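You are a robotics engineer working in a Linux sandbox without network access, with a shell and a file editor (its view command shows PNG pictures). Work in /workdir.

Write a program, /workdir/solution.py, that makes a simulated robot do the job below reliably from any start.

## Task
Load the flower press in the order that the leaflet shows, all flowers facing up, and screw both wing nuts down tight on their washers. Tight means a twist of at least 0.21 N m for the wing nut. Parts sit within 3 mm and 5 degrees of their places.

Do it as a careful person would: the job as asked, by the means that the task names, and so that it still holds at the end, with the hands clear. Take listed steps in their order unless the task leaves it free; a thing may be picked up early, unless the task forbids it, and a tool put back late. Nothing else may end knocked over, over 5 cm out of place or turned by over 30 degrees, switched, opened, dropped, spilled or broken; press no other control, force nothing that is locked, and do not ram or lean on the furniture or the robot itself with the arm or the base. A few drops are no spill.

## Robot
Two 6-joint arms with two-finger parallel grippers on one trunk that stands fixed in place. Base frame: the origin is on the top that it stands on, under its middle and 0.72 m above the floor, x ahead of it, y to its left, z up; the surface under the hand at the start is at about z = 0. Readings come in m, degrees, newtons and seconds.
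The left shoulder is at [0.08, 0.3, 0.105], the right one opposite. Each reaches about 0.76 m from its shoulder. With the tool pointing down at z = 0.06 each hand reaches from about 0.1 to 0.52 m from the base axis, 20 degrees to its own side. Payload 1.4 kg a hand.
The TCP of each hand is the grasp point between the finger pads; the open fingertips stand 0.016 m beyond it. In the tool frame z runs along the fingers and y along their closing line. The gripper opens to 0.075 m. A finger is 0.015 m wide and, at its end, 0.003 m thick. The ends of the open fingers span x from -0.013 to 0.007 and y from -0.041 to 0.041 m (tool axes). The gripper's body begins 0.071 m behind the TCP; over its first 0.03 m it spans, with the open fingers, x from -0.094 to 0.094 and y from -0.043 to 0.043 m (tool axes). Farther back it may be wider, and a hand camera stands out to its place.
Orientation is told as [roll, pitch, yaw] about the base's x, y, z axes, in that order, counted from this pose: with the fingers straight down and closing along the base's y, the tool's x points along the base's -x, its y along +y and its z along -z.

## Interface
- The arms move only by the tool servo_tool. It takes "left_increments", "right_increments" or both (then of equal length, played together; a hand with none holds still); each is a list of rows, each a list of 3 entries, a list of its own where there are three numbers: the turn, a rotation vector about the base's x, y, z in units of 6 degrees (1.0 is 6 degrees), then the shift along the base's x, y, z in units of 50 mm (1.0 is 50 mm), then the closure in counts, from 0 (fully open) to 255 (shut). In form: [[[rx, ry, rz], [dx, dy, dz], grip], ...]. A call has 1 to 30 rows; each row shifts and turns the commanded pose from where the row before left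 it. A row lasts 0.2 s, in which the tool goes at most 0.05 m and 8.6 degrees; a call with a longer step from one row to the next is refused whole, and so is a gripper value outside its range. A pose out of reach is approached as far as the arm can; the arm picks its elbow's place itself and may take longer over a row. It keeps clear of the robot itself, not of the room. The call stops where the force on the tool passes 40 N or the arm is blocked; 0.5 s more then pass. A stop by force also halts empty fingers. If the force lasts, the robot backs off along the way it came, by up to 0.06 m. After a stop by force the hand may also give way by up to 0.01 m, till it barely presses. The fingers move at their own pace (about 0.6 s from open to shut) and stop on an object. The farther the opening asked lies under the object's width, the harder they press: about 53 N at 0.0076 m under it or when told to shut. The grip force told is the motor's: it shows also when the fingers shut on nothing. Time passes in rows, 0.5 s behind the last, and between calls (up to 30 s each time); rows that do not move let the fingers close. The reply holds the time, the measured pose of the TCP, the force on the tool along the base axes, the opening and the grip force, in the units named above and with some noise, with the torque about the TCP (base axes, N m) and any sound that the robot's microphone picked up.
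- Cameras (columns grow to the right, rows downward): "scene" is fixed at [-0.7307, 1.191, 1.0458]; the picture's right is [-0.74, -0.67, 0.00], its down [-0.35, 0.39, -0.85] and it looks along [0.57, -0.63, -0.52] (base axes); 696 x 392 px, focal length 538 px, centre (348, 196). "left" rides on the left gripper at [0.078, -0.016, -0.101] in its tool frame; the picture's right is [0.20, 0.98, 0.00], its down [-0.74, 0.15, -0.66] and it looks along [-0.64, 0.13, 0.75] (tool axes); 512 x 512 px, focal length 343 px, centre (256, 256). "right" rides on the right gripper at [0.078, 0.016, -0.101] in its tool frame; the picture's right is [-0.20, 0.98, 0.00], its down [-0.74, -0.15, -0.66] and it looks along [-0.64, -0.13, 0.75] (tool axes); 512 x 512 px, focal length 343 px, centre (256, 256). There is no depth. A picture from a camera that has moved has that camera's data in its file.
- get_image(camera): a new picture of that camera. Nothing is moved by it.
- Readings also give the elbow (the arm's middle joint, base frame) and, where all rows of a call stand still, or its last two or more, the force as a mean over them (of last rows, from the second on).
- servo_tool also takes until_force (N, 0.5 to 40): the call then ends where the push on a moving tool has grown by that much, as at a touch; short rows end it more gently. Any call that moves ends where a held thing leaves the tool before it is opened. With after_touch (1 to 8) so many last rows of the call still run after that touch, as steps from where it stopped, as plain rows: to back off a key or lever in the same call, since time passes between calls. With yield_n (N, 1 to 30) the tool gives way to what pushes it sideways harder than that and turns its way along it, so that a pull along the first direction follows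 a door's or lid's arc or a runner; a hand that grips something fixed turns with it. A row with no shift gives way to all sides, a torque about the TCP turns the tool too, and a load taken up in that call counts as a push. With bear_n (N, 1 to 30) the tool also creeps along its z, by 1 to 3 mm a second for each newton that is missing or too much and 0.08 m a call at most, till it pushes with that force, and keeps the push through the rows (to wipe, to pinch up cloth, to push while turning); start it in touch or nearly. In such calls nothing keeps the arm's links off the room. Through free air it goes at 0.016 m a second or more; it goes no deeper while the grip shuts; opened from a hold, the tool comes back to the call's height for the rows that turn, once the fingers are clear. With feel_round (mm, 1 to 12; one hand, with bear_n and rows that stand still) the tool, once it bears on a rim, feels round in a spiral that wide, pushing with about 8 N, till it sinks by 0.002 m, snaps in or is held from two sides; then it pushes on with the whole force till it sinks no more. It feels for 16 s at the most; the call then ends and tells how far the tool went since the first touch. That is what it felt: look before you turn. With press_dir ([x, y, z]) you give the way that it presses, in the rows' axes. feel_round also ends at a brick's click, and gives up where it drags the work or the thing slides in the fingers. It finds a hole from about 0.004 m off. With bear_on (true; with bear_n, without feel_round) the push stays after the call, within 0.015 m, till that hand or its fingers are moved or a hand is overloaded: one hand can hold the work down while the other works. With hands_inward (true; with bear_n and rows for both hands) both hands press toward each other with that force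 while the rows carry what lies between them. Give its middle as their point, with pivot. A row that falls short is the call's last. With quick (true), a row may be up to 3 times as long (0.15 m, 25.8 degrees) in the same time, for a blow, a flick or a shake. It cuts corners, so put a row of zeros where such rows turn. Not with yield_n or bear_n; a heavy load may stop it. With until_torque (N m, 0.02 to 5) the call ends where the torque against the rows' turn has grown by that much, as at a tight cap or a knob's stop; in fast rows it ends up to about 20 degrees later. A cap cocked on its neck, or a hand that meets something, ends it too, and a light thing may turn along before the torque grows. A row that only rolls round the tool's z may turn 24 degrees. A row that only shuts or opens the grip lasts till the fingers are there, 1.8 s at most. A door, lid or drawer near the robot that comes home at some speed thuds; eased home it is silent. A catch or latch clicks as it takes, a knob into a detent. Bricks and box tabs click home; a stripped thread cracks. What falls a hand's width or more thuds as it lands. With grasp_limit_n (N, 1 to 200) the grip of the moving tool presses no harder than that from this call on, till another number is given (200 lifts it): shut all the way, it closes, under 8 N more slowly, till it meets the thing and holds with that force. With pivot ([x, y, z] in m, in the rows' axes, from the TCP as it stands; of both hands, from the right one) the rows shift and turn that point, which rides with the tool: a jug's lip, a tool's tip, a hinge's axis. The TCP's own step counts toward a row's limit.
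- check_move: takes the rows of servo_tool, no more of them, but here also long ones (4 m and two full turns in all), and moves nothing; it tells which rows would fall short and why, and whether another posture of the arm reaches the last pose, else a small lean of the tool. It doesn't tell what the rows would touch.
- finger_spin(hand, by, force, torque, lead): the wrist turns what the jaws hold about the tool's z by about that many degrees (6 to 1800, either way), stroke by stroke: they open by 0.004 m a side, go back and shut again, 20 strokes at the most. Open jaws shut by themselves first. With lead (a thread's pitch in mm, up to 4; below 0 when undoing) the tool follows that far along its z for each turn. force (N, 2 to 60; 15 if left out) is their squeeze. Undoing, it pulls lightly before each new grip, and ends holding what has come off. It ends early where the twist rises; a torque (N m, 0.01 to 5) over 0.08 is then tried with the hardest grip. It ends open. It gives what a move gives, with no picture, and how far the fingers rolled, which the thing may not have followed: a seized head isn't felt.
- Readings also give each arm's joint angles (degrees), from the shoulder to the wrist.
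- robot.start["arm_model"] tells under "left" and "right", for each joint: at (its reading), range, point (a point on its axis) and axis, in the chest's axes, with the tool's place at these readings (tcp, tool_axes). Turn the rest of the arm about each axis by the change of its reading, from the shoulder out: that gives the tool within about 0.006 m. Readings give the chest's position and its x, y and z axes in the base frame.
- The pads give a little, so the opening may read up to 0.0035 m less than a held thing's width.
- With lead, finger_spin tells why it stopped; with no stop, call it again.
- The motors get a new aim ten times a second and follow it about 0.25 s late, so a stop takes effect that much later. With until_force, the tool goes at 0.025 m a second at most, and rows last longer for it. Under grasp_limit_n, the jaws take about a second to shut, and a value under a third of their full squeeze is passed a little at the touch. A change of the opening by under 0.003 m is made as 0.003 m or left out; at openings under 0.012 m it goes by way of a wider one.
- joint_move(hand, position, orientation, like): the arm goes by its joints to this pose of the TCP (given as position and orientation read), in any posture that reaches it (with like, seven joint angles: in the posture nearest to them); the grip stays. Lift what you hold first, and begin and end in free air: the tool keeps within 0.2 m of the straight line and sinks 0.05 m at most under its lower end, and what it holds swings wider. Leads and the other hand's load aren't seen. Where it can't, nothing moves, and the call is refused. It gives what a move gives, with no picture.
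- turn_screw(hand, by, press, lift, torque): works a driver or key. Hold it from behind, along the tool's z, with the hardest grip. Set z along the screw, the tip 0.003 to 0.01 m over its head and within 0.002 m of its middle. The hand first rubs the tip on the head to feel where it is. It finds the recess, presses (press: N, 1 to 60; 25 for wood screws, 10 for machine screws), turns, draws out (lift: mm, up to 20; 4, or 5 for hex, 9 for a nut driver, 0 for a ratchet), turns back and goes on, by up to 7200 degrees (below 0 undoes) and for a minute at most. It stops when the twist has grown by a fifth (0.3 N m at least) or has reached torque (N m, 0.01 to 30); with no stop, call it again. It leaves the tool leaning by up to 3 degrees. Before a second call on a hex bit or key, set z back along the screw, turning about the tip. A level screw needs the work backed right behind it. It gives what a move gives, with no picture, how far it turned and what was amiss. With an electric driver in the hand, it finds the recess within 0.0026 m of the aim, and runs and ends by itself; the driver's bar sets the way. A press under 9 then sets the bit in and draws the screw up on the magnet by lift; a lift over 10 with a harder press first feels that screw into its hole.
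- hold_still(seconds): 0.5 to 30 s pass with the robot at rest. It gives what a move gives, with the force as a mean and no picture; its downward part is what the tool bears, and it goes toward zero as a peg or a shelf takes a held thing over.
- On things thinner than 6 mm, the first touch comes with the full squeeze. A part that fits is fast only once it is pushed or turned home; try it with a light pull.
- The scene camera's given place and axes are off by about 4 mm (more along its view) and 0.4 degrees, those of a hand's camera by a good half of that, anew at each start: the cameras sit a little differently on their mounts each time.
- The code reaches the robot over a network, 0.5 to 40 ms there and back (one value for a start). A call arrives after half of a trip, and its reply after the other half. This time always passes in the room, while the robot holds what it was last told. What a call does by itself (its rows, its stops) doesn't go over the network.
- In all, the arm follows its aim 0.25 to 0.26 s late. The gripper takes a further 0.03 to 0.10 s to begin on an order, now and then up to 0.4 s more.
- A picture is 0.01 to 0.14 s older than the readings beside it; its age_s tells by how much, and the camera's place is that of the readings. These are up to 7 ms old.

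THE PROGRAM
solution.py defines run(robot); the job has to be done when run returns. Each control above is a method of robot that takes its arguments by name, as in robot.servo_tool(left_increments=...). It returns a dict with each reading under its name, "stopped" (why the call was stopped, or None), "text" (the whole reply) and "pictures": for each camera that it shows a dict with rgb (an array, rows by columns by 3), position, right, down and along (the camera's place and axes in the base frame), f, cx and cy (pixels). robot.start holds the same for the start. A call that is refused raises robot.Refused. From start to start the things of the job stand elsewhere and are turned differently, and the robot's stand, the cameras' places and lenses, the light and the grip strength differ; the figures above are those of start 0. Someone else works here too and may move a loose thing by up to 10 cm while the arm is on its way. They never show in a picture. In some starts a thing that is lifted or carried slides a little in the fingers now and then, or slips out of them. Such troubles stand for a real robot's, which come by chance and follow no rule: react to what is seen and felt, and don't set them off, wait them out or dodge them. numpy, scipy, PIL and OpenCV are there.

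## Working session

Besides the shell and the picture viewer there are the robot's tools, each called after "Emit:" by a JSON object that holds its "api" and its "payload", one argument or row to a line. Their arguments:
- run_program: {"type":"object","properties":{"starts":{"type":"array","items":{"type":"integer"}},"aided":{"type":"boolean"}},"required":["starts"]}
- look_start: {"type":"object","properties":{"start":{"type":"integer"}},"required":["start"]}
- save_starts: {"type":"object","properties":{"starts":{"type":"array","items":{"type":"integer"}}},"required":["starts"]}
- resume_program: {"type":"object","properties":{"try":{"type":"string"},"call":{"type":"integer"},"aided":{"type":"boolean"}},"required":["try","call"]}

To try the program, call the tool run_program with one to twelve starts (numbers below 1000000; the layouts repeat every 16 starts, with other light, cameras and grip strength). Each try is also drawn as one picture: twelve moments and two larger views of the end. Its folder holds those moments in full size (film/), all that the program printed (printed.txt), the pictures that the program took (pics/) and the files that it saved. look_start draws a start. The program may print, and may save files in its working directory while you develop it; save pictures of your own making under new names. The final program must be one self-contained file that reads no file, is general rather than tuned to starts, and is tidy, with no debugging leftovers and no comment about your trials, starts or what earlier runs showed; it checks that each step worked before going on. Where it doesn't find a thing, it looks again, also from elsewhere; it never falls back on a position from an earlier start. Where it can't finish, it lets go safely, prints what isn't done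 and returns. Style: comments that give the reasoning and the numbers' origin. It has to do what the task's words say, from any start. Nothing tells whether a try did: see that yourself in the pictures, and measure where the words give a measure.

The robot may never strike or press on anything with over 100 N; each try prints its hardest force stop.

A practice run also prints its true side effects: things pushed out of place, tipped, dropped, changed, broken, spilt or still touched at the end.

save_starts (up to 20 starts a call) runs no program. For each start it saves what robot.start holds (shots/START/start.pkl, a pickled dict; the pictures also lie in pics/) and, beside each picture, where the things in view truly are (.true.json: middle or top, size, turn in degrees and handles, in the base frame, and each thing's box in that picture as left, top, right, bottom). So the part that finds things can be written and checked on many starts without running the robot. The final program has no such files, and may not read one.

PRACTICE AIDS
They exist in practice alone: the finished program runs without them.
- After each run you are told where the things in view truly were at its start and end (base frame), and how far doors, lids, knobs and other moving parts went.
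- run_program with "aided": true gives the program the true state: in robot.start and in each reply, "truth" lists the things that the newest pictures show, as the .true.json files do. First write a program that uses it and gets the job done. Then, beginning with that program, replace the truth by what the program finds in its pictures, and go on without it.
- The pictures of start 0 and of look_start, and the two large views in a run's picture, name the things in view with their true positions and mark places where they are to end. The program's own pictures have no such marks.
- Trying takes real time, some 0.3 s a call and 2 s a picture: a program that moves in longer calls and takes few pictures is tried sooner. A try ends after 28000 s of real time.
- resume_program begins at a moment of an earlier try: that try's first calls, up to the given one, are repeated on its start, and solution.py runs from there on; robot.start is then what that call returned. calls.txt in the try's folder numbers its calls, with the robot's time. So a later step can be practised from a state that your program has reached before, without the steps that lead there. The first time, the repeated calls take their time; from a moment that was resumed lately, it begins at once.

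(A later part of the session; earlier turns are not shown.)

```bash
cd /workdir/dev && cat p5_parts.py p6_job.py
```

```text
# ---------------------------------------------------------------------------
# The parts, and the ways to take them
# ---------------------------------------------------------------------------

HARDEST = 200                    # as a grip limit, this lifts the limit
OPEN_HAND = hand_points(MAX_OPENING)
FINGER_ROOM = 0.012              # the open fingers stand this much wider than the part


class Grip:
    """A point of a part between the pads, which close along a line of it (both in the part's frame).
    depths: how far the fingertips should reach past the point, and how far they must."""

    def __init__(self, part, point, closing, pitch, depths, widths=None):
        self.part, self.point, self.closing, self.pitch, self.depths = part, point, closing, pitch, depths
        self.exact = widths is None  # whether the part stays as it lies when the fingers close
        # The pads give by up to 3.5 mm, and a part that is gripped a little askew reads wider.
        self.widths = widths or (part.width - 3.5 * MM, part.width + 2.5 * MM)
        self.opening = self.widths[1] - 2.5 * MM + FINGER_ROOM
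        self.hand = hand_points(np.mean(self.widths), self.opening)

    def tool(self, relief, pose=None):
        """The tool's pose, as deep as the things around allow; None if that is not deep enough."""
        pose = self.part.pose if pose is None else pose
        point, closing = carry(pose, self.point), pose[:3, :3] @ self.closing
        if not self.exact:
            closing = unit(closing * [1, 1, 0])
        down = unit(closing[2] * closing - EZ)
        tool = (frame(np.c_[np.cross(closing, down), closing, down], point) @ turn(EY, -self.pitch)
                @ shift(0, 0, self.depths[0] - TIP))
        tool = shift(0, 0, max(0, -relief.clearance(tool, self.hand))) @ tool
        return tool if TIP - carry(inverse(tool), point)[2] > self.depths[1] else None


class Part:
    """A loose part. pose is where it was last seen; in_hand is its pose in the tool's frame."""
    # How far off a pose may be when it is looked at again (degrees, metres), for the fits.
    spread = (2, 3, 3, 4 * MM, 4 * MM, 3 * MM)
    reaches = (10, 6, 4, 2.5, 1.5)
    slip = (3, 4, 3, 3 * MM, 3 * MM, 3 * MM)   # likewise, in the hand
    size = (0.015, 0.015)            # two sightings within this of each other are of the same part

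    def __init__(self, name, shape, width, squeeze, holes):
        self.name, self.shape = name, shape
        self.width, self.squeeze = width, squeeze   # between the fingers, and their force in N
        self.holes = np.array(holes, float)         # where the bolts enter it
        self.pose = self.in_hand = self.grip = self.support = self.merit = None

    def seen(self, fit, view):
        """Takes a fit as its pose. Its merit is the greater, the more of it showed and the nearer."""
        self.pose, self.support = fit.pose, fit.support
        self.merit = fit.support ** 2 * fit.count / np.linalg.norm(fit.pose[:3, 3] - view.eye)
        return self

    def corners(self, pose=None):
        return carry(self.pose if pose is None else pose, np.vstack(self.shape.pieces))

    def covers(self, spot):
        return np.linalg.norm(carry(inverse(self.pose), spot)[:2] / self.size) < 1

    def resting(self, pose, relief, gap=0.0):
        """The pose raised or lowered till the part is gap above what lies under it."""
        corners = self.corners(pose)
        corners = np.vstack([corners] + [corners * share + corners[::-1] * (1 - share) for share in np.arange(0.02, 1, 0.02)])
        return shift(0, 0, gap - (corners[:, 2] - relief.under(corners)).min()) @ pose

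    def refit(self, views, guess=None):
        """The best fit within a centimetre or so of a guess."""
        guess = self.pose if guess is None else guess
        guesses = [shift(x * MM, y * MM, 0) @ guess for x in (0, -6, 6) for y in (0, -6, 6)]
        return best_fit(self.shape, guesses, views, self.spread, self.reaches, 0.55)


class Strip(Part):
    """A pad, a blotter or the lid. It is held by its long edges, so nothing touches the flowers."""
    size = (0.15, 0.04)

    def __init__(self, name):
        # The gentlest grips that keep them from turning in the fingers; far too little to buckle a sheet.
        shape, width, self.thickness, squeeze = {"pad": (SHEET, 0.054, 0.004, 8), "lid": (BOARD, 0.056, 0.010, 25)
                                                 }.get(name, (SHEET, 0.054, 0.002, 5))
        super().__init__(name, shape, width, squeeze, [[x, 0, -self.thickness] for x in (-HOLE_SPAN, HOLE_SPAN)])

    def grips(self):
        """Near its middle, so that it hangs level, and with both holes in the camera's view.
        The first ones bring it onto the press the way round that the leaflet draws."""
        depths = (min(self.thickness + 3 * MM, 10 * MM), 0.0)
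        return [Grip(self, way * x * EX, way * EY, pitch, depths) for way in (1, -1)
                for pitch in (15, 28, 0) for x in (-0.018, 0.0, -0.036, 0.018)]


class Washer(Part):
    spread = (1, 1, 0, 3 * MM, 3 * MM, 0.2 * MM)   # it lies flat, at a height that is known
    reaches = (6, 4, 2.5, 1.5)
    slip = (4, 4, 0, 2 * MM, 2 * MM, MM)
    thickness = WASHER_THICKNESS

    def __init__(self):
        super().__init__("washer", WASHER, 0.018, HARDEST, [[0, 0, -WASHER_THICKNESS]])

    def grips(self):
        return [Grip(self, np.zeros(3), self.pose[:3, :3].T @ turn(EZ, yaw)[:3, 1], pitch, (3.2 * MM, 0.0))
                for pitch in (0, 20, 40, -25) for yaw in (-90, 90, -60, 60, -120, 120, -30, 30, 0, -150, 150, 180)]


class Nut(Part):
    """A wing nut. It is handled by the tips of its wings, and by its hub where they can't be reached."""
    TILTS = (117, 97, 133, 149)      # of its bore: lying on the flat, or partly on the mat's edge
    spread = (6, 4, 6, 3 * MM, 3 * MM, 2 * MM)
    reaches = (6, 4, 4, 2.5, 1.5)
    slip = (6, 2, 2, 0.5 * MM, 2 * MM, 2 * MM)
    size = (0.02, 0.025)

    def __init__(self):
        super().__init__("wing nut", NUT, 2 * WING_TIP[0], HARDEST, [[0, 0, 0]])

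    @property
    def tilt(self):
        return angle_between(self.pose[:3, 2], EZ)

    def wing_grips(self, pitches):
        """The fingertips stay 5 mm above its seat, so that they clear the washer."""
        return [Grip(self, WING_TIP[1] * EZ, way * EX, pitch, (WING_TIP[1] - 5 * MM, 0.5 * MM))
                for pitch in pitches for way in (1, -1)]

    def righting_grips(self, pose):
        """The hand leans as far toward the wings as the table allows. On the raised lid it can lean the
        other way by 45 degrees (fingers' backs down) or 60 (camera down). From the tilt that is left, the
        nut falls onto its seat by itself if that is under 47 degrees; 35 leaves a margin."""
        tilt, grips = angle_between(pose[:3, 2], EZ), []
        for grip in self.wing_grips((40, 35, 30, 25, 20, -30, -25, -20, -15, -10)):
            camera_side = np.cross(pose[:3, :3] @ grip.closing, -EZ) @ pose[:3, 2]
            left = tilt - abs(grip.pitch) - (45 if grip.pitch > 0 else 60)
            if camera_side * grip.pitch > 0 and left < 36:
                grips.append((left, grip))
        return [grip for _, grip in sorted(grips, key=lambda entry: entry[0])]

    def grips(self):
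        """Any grip that will do to move it, the most upright first."""
        across = self.pose[:3, :3].T @ unit(np.cross(EZ, self.pose[:3, 0]))
        along = self.pose[:3, :3].T @ unit(self.pose[:3, 0] * [1, 1, 0])
        grips = []
        for pitch in (0, 15, -15, 30, -30, 42):
            grips += self.wing_grips([pitch])
            grips += [Grip(self, 5 * MM * EZ, way * unit(across + skew * along), pitch, (5 * MM, -1.0 * MM),
                           (5 * MM, 24 * MM)) for skew in (0, 0.45, -0.45) for way in (1, -1)]
        return grips


# ---------------------------------------------------------------------------
# The workplace: what is where, and taking and laying down any part
# ---------------------------------------------------------------------------

# Where an arm first looks at the mat: x, y, z, yaw and pitch for the left one, mirrored for the right.
# The postures differ widely, so that each joint's error shows, and together they cover the arm's racks.
TOUR = ((-0.04, 0.10, 0.12, -45, 10), (-0.05, 0.20, 0.13, -5, 10), (-0.06, 0.33, 0.13, -10, 10),
        (-0.04, 0.27, 0.11, -60, 10), (-0.07, 0.24, 0.11, 25, 15), (0.00, 0.14, 0.11, -95, 10),
        (-0.04, 0.15, 0.10, -130, 0), (-0.02, 0.38, 0.11, -40, 20))
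STRIPS = {"pad": 4, "pink": 1, "yellow": 1, "purple": 1, "lid": 1}


class Workplace:
    def __init__(self, robot):
        mat = find_mat(View(robot.start["pictures"]["scene"]))
        if mat is None:
            mat = find_mat(View(robot.get_image(camera="scene")["pictures"]["scene"]))
        if mat is None:
            raise Trouble("the mat with the press does not show")
        self.arms = [Arm(robot, hand, mat) for hand in ("left", "right")]
        # The arm on the press's side does all the work there. The other one hands things on to it.
        self.main, self.helper = self.arms[::1 if mat[1, 3] >= 0 else -1]
        self.active = None
        self.press = turn(EZ, -90 * self.main.side)   # x along it, away from the main arm
        self.top = BASE_TOP          # of the stack
        self.fitted = []             # the washers and nuts that are on the bolts
        self.loose = []              # the parts that lie about, as far as they are known
        self.left = dict(STRIPS, **{"washer": 2, "wing nut": 2})   # how many are still to be fitted
        self.hint = np.zeros(3)      # where a part was last lost
        self.mistaken = []           # spots where a closer look found nothing

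    # -- room ----------------------------------------------------------------

    def use(self, arm):
        """Only one arm works at a time. The other waits, swung outward."""
        if arm is not self.active:
            self.park(self.arms[arm is self.arms[0]])
            self.active = arm
        return arm

    @staticmethod
    def park(arm):
        if arm.fixes:
            arm.rise()
        arm.swing(45)

    def relief(self, without=None, loose=True):
        """What stands on the table. The raised table with the leaflet begins right behind the mat."""
        things = [block(0, 0, *MAT_HALF, MAT_TOP), block(MAT_HALF[0] + 0.3, 0, 0.3, 0.7, 1.0)]
        things += [block(x, y, 0.003, 0.023, RAIL_TOP) for x in (-0.055, 0.055) for y in RAIL_ROWS]
        things += [ring(5 * MM, PEDESTAL_TOP) + [x, y, 0] for x, y in PEDESTALS]
        things += [carry(self.press, points) for points in (
            block(0, 0, 0.106, 0.034, BASE_TOP), block(0, 0, HALF_LENGTH, 0.028, self.top),
            ring(3 * MM, BOLT_TOP, -HOLE_SPAN), ring(3 * MM, BOLT_TOP, HOLE_SPAN))]
        # The robot's own mast, in three steps, and the feet of its arms.
        own = [ring(0.050, 0.045), ring(0.042, 0.09), ring(0.025, 1.0)]
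        own += [points for arm in self.arms for points in (
            ring(0.045, 0.15) + arm.kin.points[0] * [1, 1, 0], block(*arm.kin.points[0, :2], 0.04, 0.1, 0.005))]
        things += [carry(self.main.to_mat, points) for points in own]
        return Relief(things + [part.corners() for part in self.fitted + self.loose * loose if part is not without])

    def can_go(self, arm, tool, hand, relief):
        """Whether the hand gets down to a pose: clear of its joints' ends, of things and of the robot."""
        if arm.room(tool) < JOINT_MARGIN:
            return False
        way = arm.way_up(tool)[::-1] + [tool]
        passed = [between(a, b, share) for a, b in zip(way, way[1:]) for share in (0, 0.25, 0.5, 0.75, 1)]
        return (min(relief.clearance(pose, hand) for pose in passed) > -0.1 * MM
                and min(arm.room(pose) for pose in way) > JOINT_MARGIN and self.use(arm).follows(way))

    # -- looking -------------------------------------------------------------

    def calibrate(self, arm):
        """Looks at the mat from several postures, until the arm's model has twice foretold where the
        grid would show to a third of a square. Returns the pictures."""
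        views, foretold, relief = [], 0, self.relief()
        self.use(arm)
        for x, y, z, yaw, pitch in TOUR * 2:
            if foretold >= 2 and len(views) >= 6:
                break
            goal = tool_pose((x, y * arm.side, z), yaw * arm.side, pitch)
            if self.can_go(arm, goal, OPEN_HAND, relief):
                arm.move(goal)
                view = arm.look(afresh=foretold < 2)
                if view.surprise is not None:
                    foretold += len(arm.fixes) > 2 and np.linalg.norm(view.surprise[3:]) < GRID / 3
                    views.append(view)
        if foretold < 2:
            raise Trouble(f"the {arm.hand} camera does not find its place over the mat")
        return views

    def look_at(self, spot, unlike=(), height=CARRY_HEIGHT + 5 * MM, arms=None):
        """A picture of a spot from as near as may be, not from the side of the pictures in unlike."""
        relief = self.relief()
        for arm in arms or sorted(self.arms, key=lambda arm: np.linalg.norm(
                carry(arm.to_mat, arm.kin.points[0]) - spot) - 0.1 * (arm is self.active)):
            options = []
            for yaw in range(-180, 180, 30):
                # The spot shows above the fingers or, if need be, off to one side or between them.
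                for right, down, cost in ((0, -0.42, 0), (-0.37, -0.4, 70), (0.37, -0.4, 70), (0, -0.12, 110)):
                    tool = tool_pose((0, 0, height), yaw, 10)
                    camera = tool @ arm.camera
                    ray = camera[:3, :3] @ [right, down, 1]
                    tool = shift((spot - camera[:3, 3] - ray * (spot[2] - camera[2, 3]) / ray[2])) @ tool
                    if all(angle_between(ray * [1, 1, 0], (spot - view.eye) * [1, 1, 0]) > 55 for view in unlike):
                        options.append((cost + abs(wrap(yaw - tool_yaw(arm.pose))) / 2, tool))
            for _, tool in sorted(options, key=lambda option: option[0]):
                if self.can_go(arm, tool, OPEN_HAND, relief):
                    arm.aim_opening(MAX_OPENING)
                    arm.travel(tool)
                    return arm.look()
        return None

    def on_press(self, part):
        """Whether a sighting is of something that has been fitted, or of the press's own base."""
        if isinstance(part, Strip):
            return np.abs(carry(inverse(self.press), part.pose[:3, 3])[:2]).max() < 0.012 and (
                part.pose[2, 3] < self.top + 8 * MM)
        return any(other.name == part.name and other.covers(part.pose[:3, 3]) for other in self.fitted)

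    def note(self, view, name, heights):
        """Adds what a picture shows of one kind of part to what is known. The better sighting counts."""
        finder = {"washer": find_washers, "wing nut": find_nuts}.get(name, find_strips)
        relief = self.relief(loose=False)
        for part in (part for height in heights for part in finder(view, relief, height)):
            same = [other for other in self.loose if type(other) is type(part)
                    and (other.covers(part.pose[:3, 3]) or other.name == part.name and STRIPS.get(part.name) == 1)]
            debug('note', part.name, sp(part.pose), round(part.support, 2), round(part.merit), len(same), self.on_press(part))
            if self.left[part.name] and not self.on_press(part) and all(part.merit > other.merit for other in same):
                self.loose = [other for other in self.loose if other not in same] + [part]

    def known(self, name):
        """The loose parts of a name: the likeliest first, then those nearest to the press."""
        def doubt(part):
            return 2 * sum(part.covers(spot) for spot in self.mistaken) + (part.support < 0.5)

        return sorted((part for part in self.loose if part.name == name),
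                      key=lambda part: (doubt(part), np.linalg.norm(part.pose[:2, 3] - self.hint[:2])))

    def find(self, name):
        """A loose part of this name. Unless all of them are known, the table is searched, outward from
        where a part was last lost, and a second time from other sides."""
        def enough():
            return sum(not any(part.covers(spot) for spot in self.mistaken)
                       for part in self.known(name)) >= self.left[name]

        xs = (-0.03, -0.16) if name in STRIPS else (-0.11, -0.21, 0.04)
        spots = [np.array([x, y, 0.01]) for x in xs for y in np.arange(-0.45, 0.46, 0.15)]
        spots = [self.hint * [1, 1, 0] + 0.01 * EZ] + sorted(spots, key=lambda spot: np.linalg.norm(spot - self.hint))
        earlier = {}
        for again in (False, True):
            for k, spot in enumerate(spots):
                if enough() or again and self.known(name) and k > 5:
                    break
                view = self.look_at(spot, earlier.get(k, ()), 0.125 if name in STRIPS else 0.105)
                if view is not None:
                    earlier[k] = [view]
                    # What fell near the press may lie on top of it.
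                    self.note(view, name, [0.014] + [self.top + 4 * MM] * (np.linalg.norm(spot) < 0.2 and self.top > 0.025))
        if not self.known(name):
            raise Trouble(f"no {name} is to be found")
        return self.known(name)[0]

    def forget(self, part):
        self.loose = [other for other in self.loose if other is not part]
        self.hint = part.pose[:3, 3]

    def measure_press(self, view):
        """The base has a millimetre or two of play in its cradle, so the bolts are measured again and again."""
        sides = [side for side in (-1, 1) if not any(
            isinstance(part, Nut) and part.covers(self.bolt(side)) for part in self.fitted)]
        foot = self.top + 2 * MM * bool(self.fitted) + MM
        if sides:
            fit = Fit(bolts_shape(foot, sides), self.press, [view], [0, 0, 0.5, 1.5 * MM, 1.5 * MM, 0], (4, 3, 2, 1.5),
                      ignore=lambda points, pixels, view: ~view.shows(pixels) | (points[:, 2] < foot + 0.5 * MM))
            debug('press', sp(fit.pose), round(fit.support, 2))
            if fit.support > 0.4:
                self.press = fit.pose

    def bolt(self, side):
        return carry(self.press, [side * HOLE_SPAN, 0, 0])

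    def press_view(self):
        """A picture along the press, with both bolts in it."""
        arm = self.use(self.main)
        arm.travel(self.press @ tool_pose((-0.045, 0, 0.1), 0, 10))
        return arm.look()

    # -- taking and laying down ----------------------------------------------

    def choose(self, arm, part, grips):
        """The first of these grips that the arm can make, or None."""
        relief = self.relief(without=part)
        for grip in grips:
            tool = grip.tool(relief)
            if tool is not None and self.can_go(arm, tool, grip.hand, relief):
                debug('grip', arm.hand, part.name, grip.exact, grip.pitch, round(tool_yaw(tool)), tool[:3, 3] * 1e3, round(arm.room(tool)))
                return grip
        return None

    def pick(self, arm, grip):
        """Grips a part and lifts it. A last look from just above it shows whether it still lies there."""
        part, relief = grip.part, self.relief(without=grip.part)
        self.use(arm).aim_opening(grip.opening)
        goal = grip.tool(relief)
        for _ in range(3):
            arm.travel(shift(0, 0, HOVER) @ goal)
            view = arm.look()
            fit = part.refit([view])
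            debug('hover', part.name, sp(fit.pose), round(fit.support, 2))
            if fit.support < 0.4 or isinstance(part, Strip) and print_on(view, fit.pose)[0] not in (None, part.name):
                raise Lost(part, "is no longer where it was")
            part.pose, before = fit.pose, goal
            goal = grip.tool(relief)
            if goal is None:
                raise Trouble(f"there is no room for the fingers beside the {part.name}")
            if apart(before, goal) < 8 * MM:
                break
        arm.move(goal, 0.05)
        arm.settle(goal, level=1.2 * MM, height=0.6 * MM, tries=5)
        arm.set_opening(0, grasp_limit_n=part.squeeze)
        debug('closed', sp(inverse(goal) @ arm.pose), arm.opening, arm.squeeze)
        if not (arm.holds and grip.widths[0] < arm.opening < grip.widths[1]):
            arm.set_opening(grip.opening)
            raise Lost(part, f"was missed by the {arm.hand} hand")
        part.in_hand = inverse(arm.pose) @ part.pose
        if grip.exact:
            # While it still rests on something, its height is known, and so its place in the hand shows best.
            view = arm.look()
            fit = Fit(part.shape, part.pose, [view], [0.5, 0.5, part.spread[2], 2 * MM, 2 * MM, 0.3 * MM], part.reaches)
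            debug('gripped', sp(inverse(part.pose) @ fit.pose), round(fit.support, 2), sp(inverse(view.tool) @ fit.pose))
            part.in_hand = inverse(view.tool) @ fit.pose
        arm.load, part.grip = part, grip
        self.forget(part)
        arm.rise()

    def track(self, arm, needed=True):
        """Measures afresh how the part lies in the hand, since it may have slid. Returns its true pose."""
        part, view = arm.load, arm.look()
        guess = view.tool @ part.in_hand
        fit = Fit(part.shape, guess, [view], [0.3] * 3 + [0.2 * MM] * 3, (2.5, 1.5))
        # What slips mostly turns about the line between the fingertips.
        pivot, line = carry(view.tool, (TIP - 4 * MM) * EZ), view.tool[:3, 1]
        guesses = [shift(z * MM * view.tool[:3, 2] + x * MM * view.tool[:3, 0]) @ turn(line, tilt, pivot) @ guess
                   for tilt in (0, -4, 4, -9, 9, -15, 15) for x, z in ((0, 0), (0, 3), (-5, 0), (5, 0))]
        loose = best_fit(part.shape, guesses, [view], part.slip, (8, 6, 4, 2.5, 1.5), 0.52)
        debug('track', sp(loose.pose), 'slip', sp(inverse(guess) @ loose.pose), round(loose.support, 2), round(fit.support, 2))
        if loose.support > fit.support + 0.05:
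            fit = loose
        if fit.support > 0.33:
            part.in_hand = inverse(view.tool) @ fit.pose
        elif needed:
            raise Trouble(f"the {part.name} does not show in the {arm.hand} hand")
        return view.tool @ part.in_hand

    def release(self, arm):
        part, arm.load = arm.load, None
        arm.set_opening(part.grip.opening)
        arm.rise()

    def first_place(self, arm, part, in_hand, places, relief):
        """The first of these poses of a part to which the arm can bring it, or None."""
        return next((place for place in places
                     if self.can_go(arm, place @ inverse(in_hand), part.grip.hand, relief)), None)

    def lay(self, arm, place):
        """Sets the held part down at a pose."""
        part = arm.load
        arm.travel(shift(0, 0, HOVER) @ place @ inverse(part.in_hand))
        if part.grip.exact:
            self.track(arm, needed=False)
        goal = place @ inverse(part.in_hand)
        goal = shift(0, 0, max(0, -self.relief().clearance(goal, part.grip.hand))) @ goal
        arm.move(shift(0, 0, 4 * MM) @ goal, 0.05)
        arm.move(goal, 0.03)
        arm.settle(goal, level=2 * MM, height=0.8 * MM, tries=3)
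        part.pose = place
        self.loose.append(part)
        self.hint = place[:3, 3]
        self.release(arm)

    def free_places(self, part, pose):
        """Poses in which a part that lay at pose could be laid down, the nearest to the press first:
        level on an empty rack for a strip, else as it lay, turned any way, on a bare part of the mat."""
        relief = self.relief()
        if isinstance(part, Strip):
            way = turn(EZ, 180 * (pose[0, 0] < 0))
            places = [shift(0, row, RAIL_TOP + part.thickness) @ way for row in sorted(RAIL_ROWS, key=abs)]
            return [shift(0, 0, MM) @ place for place in places
                    if part.resting(place, relief)[2, 3] < place[2, 3] + MM]
        spots = [(x, y * self.main.side) for x, y in (
            (-0.078, 0.055), (0, 0.186), (-0.09, 0.186), (0, -0.186), (-0.09, -0.186), (0, 0.268), (0, -0.268))]
        return [part.resting(shift(*spot, 0) @ turn(EZ, yaw) @ shift(-pose[:3, 3]) @ pose, relief, MM)
                for spot in spots if relief.under(ring(0.022, 0) + [*spot, 0]).max() < MAT_TOP + MM
                and relief.under(np.array(spot)) < MAT_TOP + MM for yaw in sorted(range(-180, 180, 30), key=abs)]

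    def move_part(self, arm, part, suits):
        """Has an arm lay a part down at a free place that suits. Returns whether it found a way to."""
        grip = self.choose(arm, part, part.grips())
        if grip is None:
            return False
        relief, part.grip = self.relief(without=part), grip
        place = self.first_place(arm, part, inverse(grip.tool(relief)) @ part.pose,
                                 filter(suits, self.free_places(part, part.pose)), relief)
        if place is None:
            return False
        debug('move to', sp(place))
        self.pick(arm, grip)
        self.lay(arm, place)
        return True

    def suits_main(self, part, grips):
        """A test of a place: whether the main arm could take the part from there by one of grips(place)."""
        relief = self.relief(without=part)

        def suits(place):
            tools = (grip.tool(relief, place) for grip in grips(place))
            return any(tool is not None and min(self.main.room(pose) for pose in self.main.way_up(tool) + [tool])
                       > 2 * JOINT_MARGIN for tool in tools)
        return suits

    def take(self, part):
        """Takes a strip or a washer with the main arm. If it can't get at it, the other arm brings it nearer."""
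        grips = part.grips()
        usual = grips[:len(grips) // 2]
        grip = self.choose(self.main, part, usual)
        if grip is None:
            suits = self.suits_main(part, lambda place: usual)
            if not self.move_part(self.helper, part, suits):
                # The only racks that both arms reach may be taken by strips that are needed later.
                nearest = sorted((other for other in self.loose if isinstance(other, Strip)
                                  and other.pose[1, 3] * self.main.side < 0), key=lambda other: abs(other.pose[1, 3]))
                if nearest and nearest[0] is not part and self.move_part(
                        self.main, nearest[0], lambda place: place[1, 3] * self.main.side > 0):
                    self.move_part(self.helper, part, suits)
            grip = self.choose(self.main, part, part.grips())
        if grip is None:
            raise Lost(part, "lies where neither hand gets at it")
        self.pick(self.main, grip)

    def recover(self, trouble):
        """After a failed step: nothing in the hands, and the working arm up and out of the way."""
        print(f"Trying again: {trouble}.")
        debug('RECOVER', trouble)
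        if isinstance(trouble, Lost):
            self.forget(trouble.part)
        arm = self.active
        try:
            arm.rise()
            if arm.load:
                part = arm.load
                lying = arm.pose @ part.in_hand
                place = self.first_place(arm, part, part.in_hand, self.free_places(part, lying), self.relief())
                if place is None:
                    raise Trouble(f"there is no place for the {part.name}")
                self.lay(arm, place)
        except Lost as lost:
            self.recover(lost)
```

```bash
cd /workdir/dev && cat p7_press.py p5s_find.py
```

```text
# ---------------------------------------------------------------------------
# The job
# ---------------------------------------------------------------------------

TRIES = 6                        # of each step
# From where the leaflet is read, in the base frame: x, y, z, yaw and pitch for the left arm.
READING = ((0.30, 0.25, 0.39, -30, 62), (0.30, 0.25, 0.39, -48, 62), (0.25, 0.25, 0.35, -15, 70),
           (0.25, 0.20, 0.35, -35, 70))

# The job asks for 0.21 N m. Up to 0.47 the fingers stay on the wings and the thread takes no harm.
TIGHT = 0.36
SQUEEZE_PER_TWIST = 40           # N per N m: the wings pry the fingers apart, which tells the twist a second time
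FORK = 0.015                     # the fingers' opening beside the hub, which is 13.8 mm across
FORK_LAG = 33                    # degrees that they then turn before their edges meet the wings
PITCH = 1 * MM                   # of the thread


class Job(Workplace):
    def persist(self, what, step, done):
        """Repeats a step until a look shows that it has worked."""
        for _ in range(TRIES):
            try:
                step()
            except Trouble as trouble:
                self.recover(trouble)
            if done():
                debug('DONE', what, self.main.reply['time_s'])
                return
        raise Trouble(f"{what} has failed {TRIES} times")

    def survey(self):
        for arm in (self.helper, self.main):
            for view in self.calibrate(arm):
                self.note(view, "pad", [RAIL_TOP + 3 * MM])
        view = self.press_view()
        base = Fit(SHEET, shift(0, 0, BASE_TOP) @ self.press, [view], (0, 0, 1, 2 * MM, 2 * MM, 0), (8, 6, 4, 2.5))
        self.press = shift(0, 0, -BASE_TOP) @ base.pose
        self.measure_press(view)

    def read_order(self):
        """The layers as the leaflet shows them, from the bottom up."""
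        for arm in (self.main, self.helper):
            self.use(arm).rise()
            arm.swing(0)
            order = None
            for x, y, z, yaw, pitch in READING:
                goal = arm.to_mat @ tool_pose((x, y * arm.side, z), yaw * arm.side, pitch)
                if order is None and arm.room(goal) > JOINT_MARGIN:
                    arm.move(goal)
                    order = read_leaflet(arm.look())
            arm.swing(0)
            if order:
                return order
        raise Trouble("the leaflet can't be read")

    # -- strips and washers --------------------------------------------------

    def seat_of(self, part, side, yaw):
        """Where a held washer or nut is to end, turned as it is with the hand at this yaw."""
        below = self.top + WASHER_THICKNESS
        return shift(self.bolt(side)[:2], below) @ turn(EZ, heading((tool_pose(np.zeros(3), yaw) @ part.in_hand)[:3, 0]))

    def enter_bolts(self, seat, depth):
        """Brings the held part, which is to end at seat, onto the bolts until their tips are depth into it."""
        arm, part = self.main, self.main.load
        holes = carry(seat, part.holes)

        def at(height):
            return shift(0, 0, BOLT_TOP + height - holes[0, 2]) @ seat @ inverse(part.in_hand)

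        def entered():
            now = carry(self.track(arm), part.holes)
            debug('entered', (now - holes)[:, :2].ravel() * 1e3, (now[:, 2] - BOLT_TOP) * 1e3)
            return np.abs(now - holes)[:, :2].max(), now[:, 2].max() < BOLT_TOP - depth / 2

        arm.travel(at(8 * MM))
        for _ in range(6):
            self.track(arm)
            arm.settle(at(2 * MM), carry(part.in_hand, part.holes), 0.6 * MM, 1.2 * MM)
            arm.move(at(-depth), 0.02)
            aside, deep = entered()
            if aside < 1.5 * MM and not deep:
                arm.move(at(-depth - MM), 0.02)
                aside, deep = entered()
            if aside < 3 * MM and deep:
                return
            arm.move(at(6 * MM), 0.03)
        raise Trouble(f"the {part.name} does not go onto the bolts")

    def slide_down(self, seat):
        """Lowers the held part along the bolts until the fingertips all but touch the stack, and lets go."""
        arm, part = self.main, self.main.load
        goal = seat @ inverse(part.in_hand)
        lowest = carry(goal, np.vstack(finger_shape(part.width, [(0, 2)]).pieces))[:, 2].min()
        gap, start = max(self.top - lowest, 0) + MM, arm.pose[2, 3] - goal[2, 3]
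        # In one long move the hand would stray sideways by 2 mm, more than the holes' clearance.
        for height in np.linspace(start, gap, max(int((start - gap) / 0.012), 0) + 2)[1:]:
            arm.move(shift(0, 0, height) @ goal, 0.05)
        self.release(arm)

    def add_layer(self, name):
        model = Strip(name)

        def seat():
            return shift(0, 0, self.top + model.thickness) @ self.press

        def step():
            strip = self.find(name)
            self.take(strip)
            if strip.in_hand[1, 1] < 0:   # it could only be taken the other way round
                strip.in_hand = strip.in_hand @ turn(EZ, 180)
            self.enter_bolts(seat(), 4.5 * MM)
            self.slide_down(seat())

        def done():
            view = self.press_view()
            fit = Fit(model.shape, seat(), [view], [0.5, 0.5, 1, MM, MM, MM], (4, 2.5, 1.5))
            off = carry(fit.pose, model.holes) - carry(seat(), model.holes)
            debug('placed', name, sp(inverse(seat()) @ fit.pose), round(fit.support, 2), print_on(view, fit.pose)[0])
            if fit.support < 0.45 or np.abs(off).max() > 2.5 * MM or print_on(view, fit.pose)[0] != name:
                return False
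            self.top += model.thickness
            self.measure_press(view)
            return True

        self.hint = np.zeros(3)
        self.persist(f"laying the {name}", step, done)
        self.left[name] -= 1

    def add_washer(self, side):
        model = Washer()

        def step():
            washer = self.find("washer")
            self.take(washer)
            seat = self.seat_of(washer, side, heading(self.press[:3, 0]))
            self.enter_bolts(seat, 3.5 * MM)
            self.slide_down(seat)

        def done():
            self.main.aim_opening(0.06)
            view, seat = self.press_view(), shift(self.bolt(side)[:2], self.top + model.thickness)
            fit = Fit(Shape(WASHER.pieces), seat, [view], [1, 1, 0, MM, MM, MM])
            debug('washer', sp(inverse(seat) @ fit.pose), round(fit.support, 2))
            self.measure_press(view)
            model.pose = fit.pose
            return fit.support > 0.45 and apart(seat, fit.pose) < 4 * MM

        self.hint = np.array([-0.11, 0, 0])
        self.persist("putting a washer on", step, done)
        self.fitted.append(model)
        self.left["washer"] -= 1

    # -- wing nuts -----------------------------------------------------------

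    def study(self, nut):
        """One picture leaves it open which way a nut lies, so it is looked at from two sides, and a third if need be."""
        spot, views, relief = carry(nut.pose, 8 * MM * EZ), [], self.relief(loose=False)
        for _ in range(3):
            view = self.look_at(spot, views, CARRY_HEIGHT)
            if view is None:
                break
            views.append(view)
            if len(views) > 1:
                found = [Nut().seen(nut.refit(views), view)]
                found += [other for view in views for other in find_nuts(view, relief, spot[2], views, spot)]
                best = max(found, key=lambda other: other.support)
                debug('study', len(views), [(round(o.tilt), round(o.support, 2)) for o in found], sp(best.pose)[3:], round(heading(best.pose[:3, 0])))
                nut.pose, nut.support = best.pose, best.support
                if best.support > 0.5:
                    break
        if nut.support < 0.45:
            self.mistaken.append(spot)
            raise Lost(nut, "does not show where it was believed to be")

    def set_upright(self, nut):
        """Sets the held nut down on the middle of the lid, on the rim of its seat and as upright as the hand can hold it."""
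        arm = self.main
        self.track(arm, needed=False)
        places = []
        for tilt in range(5, 41, 5):
            ring_of = [shift(self.press[:2, 3], self.top + 6.9 * MM * np.sin(np.radians(tilt)) + 0.5 * MM)
                       @ turn(EZ, yaw) @ turn(EX, tilt * way) for yaw in range(-180, 180, 15)
                       for way in [np.sign(np.cross(nut.in_hand[:3, 2], -EZ) @ nut.in_hand[:3, 0])]]
            places += ring_of
        place = self.first_place(arm, nut, nut.in_hand, places, self.relief())
        if place is None:
            raise Trouble("the wing nut can't be set upright")
        debug('upright at', round(angle_between(place[:3, 2], EZ)), round(tool_yaw(place @ inverse(nut.in_hand))))
        self.lay(arm, place)
        nut.pose = shift(place[:2, 3], self.top) @ turn(EZ, heading(place[:3, 0]))

    def take_nut(self):
        """Ends with a nut upright between the fingers. The nuts lie on their sides, and the hand can't
        lean far enough to take one like that and screw it on, so it is first stood up on the lid."""
        for _ in range(5):
            nut = self.find("wing nut")
            self.study(nut)
            upright = nut.tilt < 20
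            if upright:
                nut.pose = shift(nut.pose[:3, 3]) @ turn(EZ, heading(nut.pose[:3, 0]))
                nut.spread = (1, 1, 6, 3 * MM, 3 * MM, 0.3 * MM)
            grip = self.choose(self.main, nut, nut.wing_grips([0]) if upright else nut.righting_grips(nut.pose))
            if grip is not None:
                self.pick(self.main, grip)
                if upright:
                    return nut
                self.set_upright(nut)
                continue

            def grips(place):
                return nut.wing_grips([0]) if upright else nut.righting_grips(place)

            def flat(place):
                """As it will lie once it is let go."""
                if upright:
                    return place
                lying = shift(carry(place, 8 * MM * EZ)) @ turn(EZ, heading(np.cross(EZ, place[:3, 2]))) @ turn(
                    EX, Nut.TILTS[0]) @ shift(0, 0, -8 * MM)
                return nut.resting(lying, self.relief(loose=False))

            suits = self.suits_main(nut, grips)
            if not any(self.move_part(arm, nut, lambda place: suits(flat(place))) for arm in (self.main, self.helper)):
                self.mistaken.append(nut.pose[:3, 3])
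                raise Trouble("a wing nut lies where neither hand gets at it")
        raise Trouble("the wing nut does not come to stand upright")

    def fork(self, side, height, yaw):
        """The hand over a nut whose seat is at height, with the fingers' edges equally far from the bolt."""
        return tool_pose([*self.bolt(side)[:2], height + 5.5 * MM + TIP], yaw) @ shift(3.3 * MM, 0, 0)

    def stroke_start(self, side):
        """The yaw from which the wrist can turn clockwise by half a turn and 30 degrees more, with the
        camera as far from the raised table as may be."""
        def possible(start):
            return all(self.main.room(self.fork(side, height, start - back)) > JOINT_MARGIN
                       for back in (0, 105, 210) for height in (BOLT_TOP, self.top))

        start = next(filter(possible, sorted(range(0, 210, 4), key=lambda start: abs(start - 105))), None)
        if start is None:
            raise Trouble("the wrist has too little room at the bolt")
        return start

    def stroke(self, poses, start, degrees, **options):
        """Turns clockwise through poses(yaw), 7.4 degrees a row after a gentle first one."""
        turns = np.linspace(min(3.5, degrees / 3), degrees, max(int(np.ceil((degrees - 3.5) / 7.4)) + 1, 3))
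        return self.main.follow([poses(start - turned) for turned in [*turns, degrees]], **options)

    def nut_on_bolt(self, side, height, wings, spread):
        """Fits a nut that sits squarely on a bolt. With its axis known, one picture tells its height."""
        view = self.main.look()
        guesses = [shift(self.bolt(side)[:2], height + up * spread[0]) @ turn(EZ, wings + round_ * spread[1])
                   for up in (0, -1, 1) for round_ in (0, -1, 1)]
        fit = best_fit(NUT, guesses, [view], (0, 0, spread[1], 0.2 * MM, 0.2 * MM, spread[0]), (4, 2.5, 1.5), 0.55)
        debug('on bolt', round(fit.pose[2, 3] * 1e3, 1), round(heading(fit.pose[:3, 0])), round(fit.support, 2), 'expected', round(height * 1e3, 1), round(wrap(wings, 180)))
        return fit

    def start_thread(self, side, start):
        """Sets an upright nut on a bolt's tip and gives it half a turn under a light push.
        Returns its height and the heading of its wings."""
        arm, nut = self.main, self.take_nut()
        # Brass shows poorly against the lid's wood, so its place in the hand is measured over the mat.
        arm.travel(tool_pose((0, 0.16 * arm.side, CARRY_HEIGHT), start))
        self.track(arm)
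        seat = self.seat_of(nut, side, start)

        def at(height, yaw=start):
            return (shift(self.bolt(side)[:2], BOLT_TOP + height) @ turn(EZ, yaw - start + heading(seat[:3, 0]))
                    @ inverse(nut.in_hand))

        arm.travel(at(0.012))
        self.measure_press(arm.look())
        miss = arm.settle(at(1.5 * MM), carry(nut.in_hand, nut.holes), 0.5 * MM, MM)
        # It sinks 1.5 mm onto the tapered tip. The arm is soft: aiming 3 mm lower pushes with 5 to 10 N.
        for height in (-1.5 * MM, -4 * MM):
            arm.move(at(height), 0.02)
        debug('on tip', round(miss, 1), (carry(arm.pose @ nut.in_hand, np.zeros(3)) - self.bolt(side)) * 1e3, arm.force)
        self.stroke(lambda yaw: at(-5.5 * MM, yaw), start, 180)
        debug('turned', (carry(arm.pose @ nut.in_hand, np.zeros(3)) - self.bolt(side)) * 1e3, arm.force, arm.torque)
        arm.move(arm.pose, 0.02)
        wings = heading((arm.pose @ nut.in_hand)[:3, 0])
        arm.load = None
        arm.set_opening(0.048)
        fit = self.nut_on_bolt(side, BOLT_TOP - 2.5 * MM, wings, (1.5 * MM, 5))
        nut.pose = fit.pose
        if fit.support < 0.45 or fit.pose[2, 3] > BOLT_TOP - MM:
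            raise Lost(nut, "has not caught the thread")
        return nut

    def twist(self):
        """What the wrist's motors feel about the upright, in N m, friction included."""
        self.main.send([self.main.aim] * 2)
        return self.main.torque[2]

    def screw_down(self, side, nut, start, strokes=20):
        """Gripping the wing tips, the fingers slip at 0.3 N m. So they straddle the hub like a fork and push
        the wings round with their edges, half a turn at a time, until the twist has risen to TIGHT."""
        arm, seat, frictions = self.main, self.top + WASHER_THICKNESS, self.frictions

        def poses(yaw):
            return self.fork(side, max(nut.pose[2, 3] - PITCH / 4, seat), yaw)

        for _ in range(strokes):
            # Closing 15 degrees short of the wings, the fingers can't press on a nut that is already tight.
            wings = heading(nut.pose[:3, 0])
            yaw = start - (start - (wings - FORK_LAG + 15) + 16) % 180 + 16
            yaw = min(yaw, start)
            arm.aim_opening(0.048)
            arm.travel(poses(yaw)) if apart(shift(0, 0, 0) @ arm.pose, poses(tool_yaw(arm.pose))) > 0.01 else arm.move(poses(yaw))
            fit = self.nut_on_bolt(side, nut.pose[2, 3], wings, (0.7 * MM, 6))
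            if fit.support > 0.45:
                nut.pose = fit.pose
            arm.settle(poses(yaw), level=0.8 * MM, tries=3)
            arm.set_opening(FORK, grasp_limit_n=HARDEST)
            if arm.opening > FORK + 3 * MM:
                raise Trouble("the fingers have closed on a wing")
            first = yaw
            stopped = yaw - (start - 185) > 10 and self.stroke(poses, yaw, yaw - (start - 185), until_torque=0.15)
            felt, yaw = self.twist(), yaw + wrap(tool_yaw(arm.pose) - yaw + 100) - 100
            debug('stroke', round(first), round(yaw), stopped, arm.torque, arm.squeeze, arm.opening, arm.force)
            seated = arm.squeeze > 0.08 * SQUEEZE_PER_TWIST or stopped
            if not seated:
                frictions.append(felt)
            twists = []
            while seated and yaw > start - 208:
                twists.append(felt - np.median(frictions or [0.11]))
                debug('  twist', round(yaw), round(twists[-1], 2), arm.squeeze, arm.opening, (arm.pose[:3, 3] - poses(yaw)[:3, 3]) * 1e3)
                if (np.mean(twists[-2:]) + arm.squeeze / SQUEEZE_PER_TWIST) / 2 > TIGHT:
                    nut.tight = True
                    break
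                if arm.opening > FORK + 4.5 * MM:
                    break
                self.stroke(poses, yaw, 4)
                felt, yaw = self.twist(), yaw - 4
            turned = max(wrap(heading(nut.pose[:3, 0]) - FORK_LAG - first + 60, 180) - 60 + first - tool_yaw(arm.pose), 0) % 360
            nut.pose = shift(0, 0, -PITCH * turned / 360) @ nut.pose @ turn(EZ, -turned)
            nut.pose[2, 3] = max(nut.pose[2, 3], seat)
            arm.set_opening(0.048)
            if nut.tight:
                return
        raise Trouble("the wing nut does not come tight")

    def add_nut(self, side):
        start = self.stroke_start(side)
        debug('start', start)
        self.hint = np.array([-0.11, 0, 0])
        found = []
        self.persist("starting a wing nut", lambda: found.append(self.start_thread(side, start)), lambda: bool(found))
        nut = found[0]
        nut.tight = False
        self.fitted.append(nut)
        self.left["wing nut"] -= 1
        self.persist("screwing a wing nut down", lambda: self.screw_down(side, nut, start), lambda: nut.tight)
        self.main.rise()
        return nut


# ---------------------------------------------------------------------------
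# Finding the parts anywhere in a picture
# ---------------------------------------------------------------------------

class TopView:
    """What a picture shows of a level plane, seen from straight above. Rows go along x."""

    def __init__(self, view, height, cell, reach=0.36):
        self.cell = cell
        middle = view.on_plane([256, 170], height)[:2]
        middle = view.eye[:2] + (middle - view.eye[:2]) / max(1, np.linalg.norm(middle - view.eye[:2]) / 0.15)
        steps = np.arange(-reach, reach, cell)
        self.spots = np.stack(np.broadcast_arrays(middle[0] + steps[:, None], middle[1] + steps, height), -1)
        pixels = view.project(self.spots)
        self.seen = view.shows(pixels) & (np.linalg.norm(self.spots - view.eye, axis=-1) < 0.42)
        rows, cols = (np.flatnonzero(self.seen.any(axis)) for axis in (1, 0))
        box = np.s_[rows.min(initial=len(steps) - 2):rows.max(initial=1) + 1,
                    cols.min(initial=len(steps) - 2):cols.max(initial=1) + 1]
        self.spots, self.seen = self.spots[box], self.seen[box]
        self.level = np.log(np.nan_to_num(sample(view.smooth, pixels[box])) + 20)
        self.slopes = np.stack([cv2.Sobel(self.level, -1, *order) / 8 for order in ((0, 1), (1, 0))], -1)

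    def edges(self, normal):
        """From 0 to 1: how clearly there is an edge across this direction."""
        across = np.linalg.norm(self.slopes @ normal, axis=-1)
        along = np.linalg.norm(self.slopes @ [-normal[1], normal[0]], axis=-1)
        excess = np.maximum(across - 2 * along, 0)
        return (excess / (excess + 0.06) * grown(self.seen, -1)).astype(np.float32)

    def mean(self, values, points):
        """For each cell, the mean of values at these offsets from it; less where few of them are seen."""
        cells = np.round(np.asarray(points)[:, :2] / self.cell).astype(int)
        size = np.abs(cells).max()
        kernel = np.zeros((2 * size + 1,) * 2, np.float32)
        np.add.at(kernel, tuple((cells + size).T), 1)
        total, count = (cv2.filter2D(layer.astype(np.float32), -1, kernel, borderType=cv2.BORDER_CONSTANT)
                        for layer in (values, self.seen))
        return np.maximum(total, 0) / (count + 0.2 * len(cells))

    def peaks(self, score, least, apart):
        """The cells of the best scores, best first."""
        top = cv2.dilate(score, np.ones((2 * int(apart / self.cell) + 1,) * 2, np.uint8))
        return sorted(zip(*np.nonzero((score >= top) & (score > least))), key=lambda cell: -score[cell])


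def print_on(view, pose):
    """Which strip lies at pose with its print up, and its pose with the blossoms toward +y. The three
    large blossoms are compared with the ground beside them, so the light's colour drops out."""
    bunches = np.array([-43.5, 0, 43.5])[:, None, None] * EX
    petals = (bunches + ring(4, 0, count=12) + 11.5 * EY) * MM
    ground = (bunches + np.array([[x, y, 0] for x in (-17, 17) for y in (12, 16, 20)])) * MM
    found = []
    for way in (pose, pose @ turn(EZ, 180)):
        pixels = [view.project(carry(way, points)) for points in (petals, ground)]
        shown = view.shows(pixels[0]).all(1) & view.shows(pixels[1]).all(1)
        if not shown.any():
            return None, pose
        petal, paper = (np.median(sample(view.smooth, some[shown]), axis=1) + 5 for some in pixels)
        found.append((np.log(paper / petal).mean(0), way))
    absorbed, way = max(found, key=lambda entry: np.linalg.norm(entry[0]))
    if np.linalg.norm(absorbed) < 0.15:
        return "pad", pose
    return "lid" if absorbed.sum() < 0 else max(BLOTTERS, key=lambda name: TINTS[name] @ absorbed), way


def looks_like_strip(view, pose):
    """A strip has an even, not blue margin, and dark holes wherever they are in view."""
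    def levels(points):
        pixels = view.project(carry(pose, points))
        return np.log(sample(view.smooth, pixels[view.shows(pixels)]) + 20)

    margin = levels([[x, y, 0] for x in np.arange(-0.095, 0.096, 0.01) for y in (-0.024, 0.024)])
    holes = [(levels(ring(1.5 * MM, 0, x, 6)), levels(ring(7 * MM, 0, x, 12))) for x in (-HOLE_SPAN, HOLE_SPAN)]
    contrasts = [np.median(around[:, 0]) - np.median(inside[:, 0]) for inside, around in holes
                 if len(inside) + len(around) > 15]
    if len(margin) < 15 or not contrasts:
        return False
    tints = margin - margin.mean(1, keepdims=True)
    return min(contrasts) > 0.3 and np.percentile(np.linalg.norm(tints - np.median(tints, 0), axis=1), 80) < 0.2


def find_strips(view, relief, height):
    """The strips in a picture: rectangles of their size with at least one end in view."""
    top = TopView(view, height, 2 * MM)
    sides = [[[x, y, 0] for x in np.arange(-0.095, 0.096, 0.005)] for y in (-0.0275, 0.0275)]
    ends = [[x, y, 0] for x in (-0.1, 0.1) for y in np.arange(-0.024, 0.025, 0.003)]
    widen = np.ones((3, 3), np.uint8)   # the strip may lie 10 mm above or below the plane
    score, yaws = np.zeros(top.seen.shape, np.float32), np.zeros(top.seen.shape)
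    for yaw in range(-90, 90, 3):
        way = turn(EZ, yaw)
        along, across = (cv2.dilate(top.edges(way[:2, axis]), widen) for axis in (0, 1))
        joint = np.cbrt(np.prod([top.mean(edges, carry(way, points))
                                 for points, edges in ((sides[0], across), (sides[1], across), (ends, along))], 0))
        yaws[joint > score], score = yaw, np.maximum(score, joint)
    found = []
    for cell in top.peaks(score, 0.4, 0.02)[:8]:
        guess = shift(top.spots[cell]) @ turn(EZ, yaws[cell])
        if any(strip.covers(guess[:3, 3]) for strip in found):
            continue
        rough = Fit(SHEET, guess, [view], (3, 3, 3, 4 * MM, 4 * MM, 8 * MM), (10, 8, 6, 4, 2.5, 1.5))
        name, pose = print_on(view, rough.pose)
        if name:
            strip = Strip(name)
            # From afar its height shows poorly: most likely it lies level on what is under it.
            fit = Fit(strip.shape, pose, [view], strip.spread, strip.reaches)
            level = strip.resting(shift(pose[:3, 3]) @ turn(EZ, heading(pose[:3, 0])), relief)
            level[:3, 3] = view.on_plane(view.project(pose[:3, 3]), level[2, 3])
            level = Fit(strip.shape, level, [view], (0.2, 0.2, 3, 4 * MM, 4 * MM, 0.2 * MM), strip.reaches)
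            fit = level if level.support > fit.support - 0.08 else fit
            if fit.support > 0.45 and looks_like_strip(view, fit.pose):
                found.append(strip.seen(fit, view))
    return found


def find_washers(view, relief, height):
    """The washers in a picture: round edges of their size, with a grey face and a hole in the middle."""
    top = TopView(view, height, MM, 0.3)
    edges = {angle: cv2.dilate(top.edges(turn(EZ, angle)[:2, 0]), np.ones((2, 2), np.uint8))
             for angle in range(0, 180, 15)}
    # Lying lower or higher than the plane, it looks smaller or larger in it.
    score = np.max([np.mean([top.mean(edge, carry(turn(EZ, angle), [[radius, 0, 0], [-radius, 0, 0]]))
                             for angle, edge in edges.items()], 0) for radius in (8 * MM, 9 * MM, 10.5 * MM)], 0)
    found = []
    for cell in top.peaks(score, 0.3, 0.01)[:8]:
        washer, pixel = Washer(), view.project(top.spots[cell])
        guess = shift(relief.met(view, pixel, washer.thickness))
        fit = Fit(washer.shape, guess, [view], washer.spread, washer.reaches)
        pixels = view.project(carry(fit.pose, ring(6.2 * MM, 0)))
        face = np.median(np.log(sample(view.smooth, pixels) + 20), 0)
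        if fit.support > 0.5 and view.shows(pixels).all() and np.ptp(face) < 0.3:
            found.append(washer.seen(fit, view))
    return found


def find_nuts(view, relief, height, views=None, around=None):
    """The wing nuts in a picture, or those around one spot, each fitted to all of views.
    They are the only small things that are yellower than what surrounds them."""
    top = TopView(view, height, MM, 0.3)
    yellow = np.where(top.seen, top.level[..., 1] - top.level[..., 2], 9).astype(np.float32)
    ground = cv2.morphologyEx(yellow, cv2.MORPH_OPEN, cv2.getStructuringElement(cv2.MORPH_ELLIPSE, (23, 23)))
    brass = np.clip((yellow - ground - 0.12) / 0.15, 0, 1) * top.seen * (yellow > 0.3)
    score = cv2.GaussianBlur(brass, (0, 0), 7)
    if around is not None:
        score *= np.linalg.norm(top.spots - around, axis=-1) < 0.025
    found = []
    for cell in top.peaks(score, 0.18, 0.012)[:6]:
        nut, middle = Nut(), relief.met(view, view.project(top.spots[cell]), 7 * MM)
        near = cv2.getRectSubPix(brass, (71, 71), (float(cell[1]), float(cell[0])))
        matches = []
        for tilt in (0,) + Nut.TILTS:
            for yaw in range(0, 360 if tilt else 180, 15):
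                pose = nut.resting(shift(middle) @ turn(EZ, yaw) @ turn(EX, tilt) @ shift(0, 0, -8 * MM), relief)
                shadow = np.zeros((49, 49), np.float32)
                for loop in NUT.hulls(view, pose):
                    cells = (view.on_plane(view.project(loop), height) - top.spots[cell])[:, 1::-1] / MM + 24
                    cv2.fillConvexPoly(shadow, np.round(cells).astype(np.int32), 1)
                overlap = 2 * cv2.matchTemplate(near, shadow, cv2.TM_CCORR) / (shadow.sum() + near.sum())
                step = np.array(np.unravel_index(overlap.argmax(), overlap.shape)) - 11
                matches.append((overlap.max(), shift(step * MM, 0) @ pose))
        matches.sort(key=lambda match: -match[0])
        if matches[0][0] > (0.5 if around is None else 0.3):
            fit = best_fit(NUT, [pose for _, pose in matches[:8 if around is None else 20]], views or [view],
                           nut.spread, nut.reaches)
            if fit.support > 0.42:
                found.append(nut.seen(fit, view))
    return found
```

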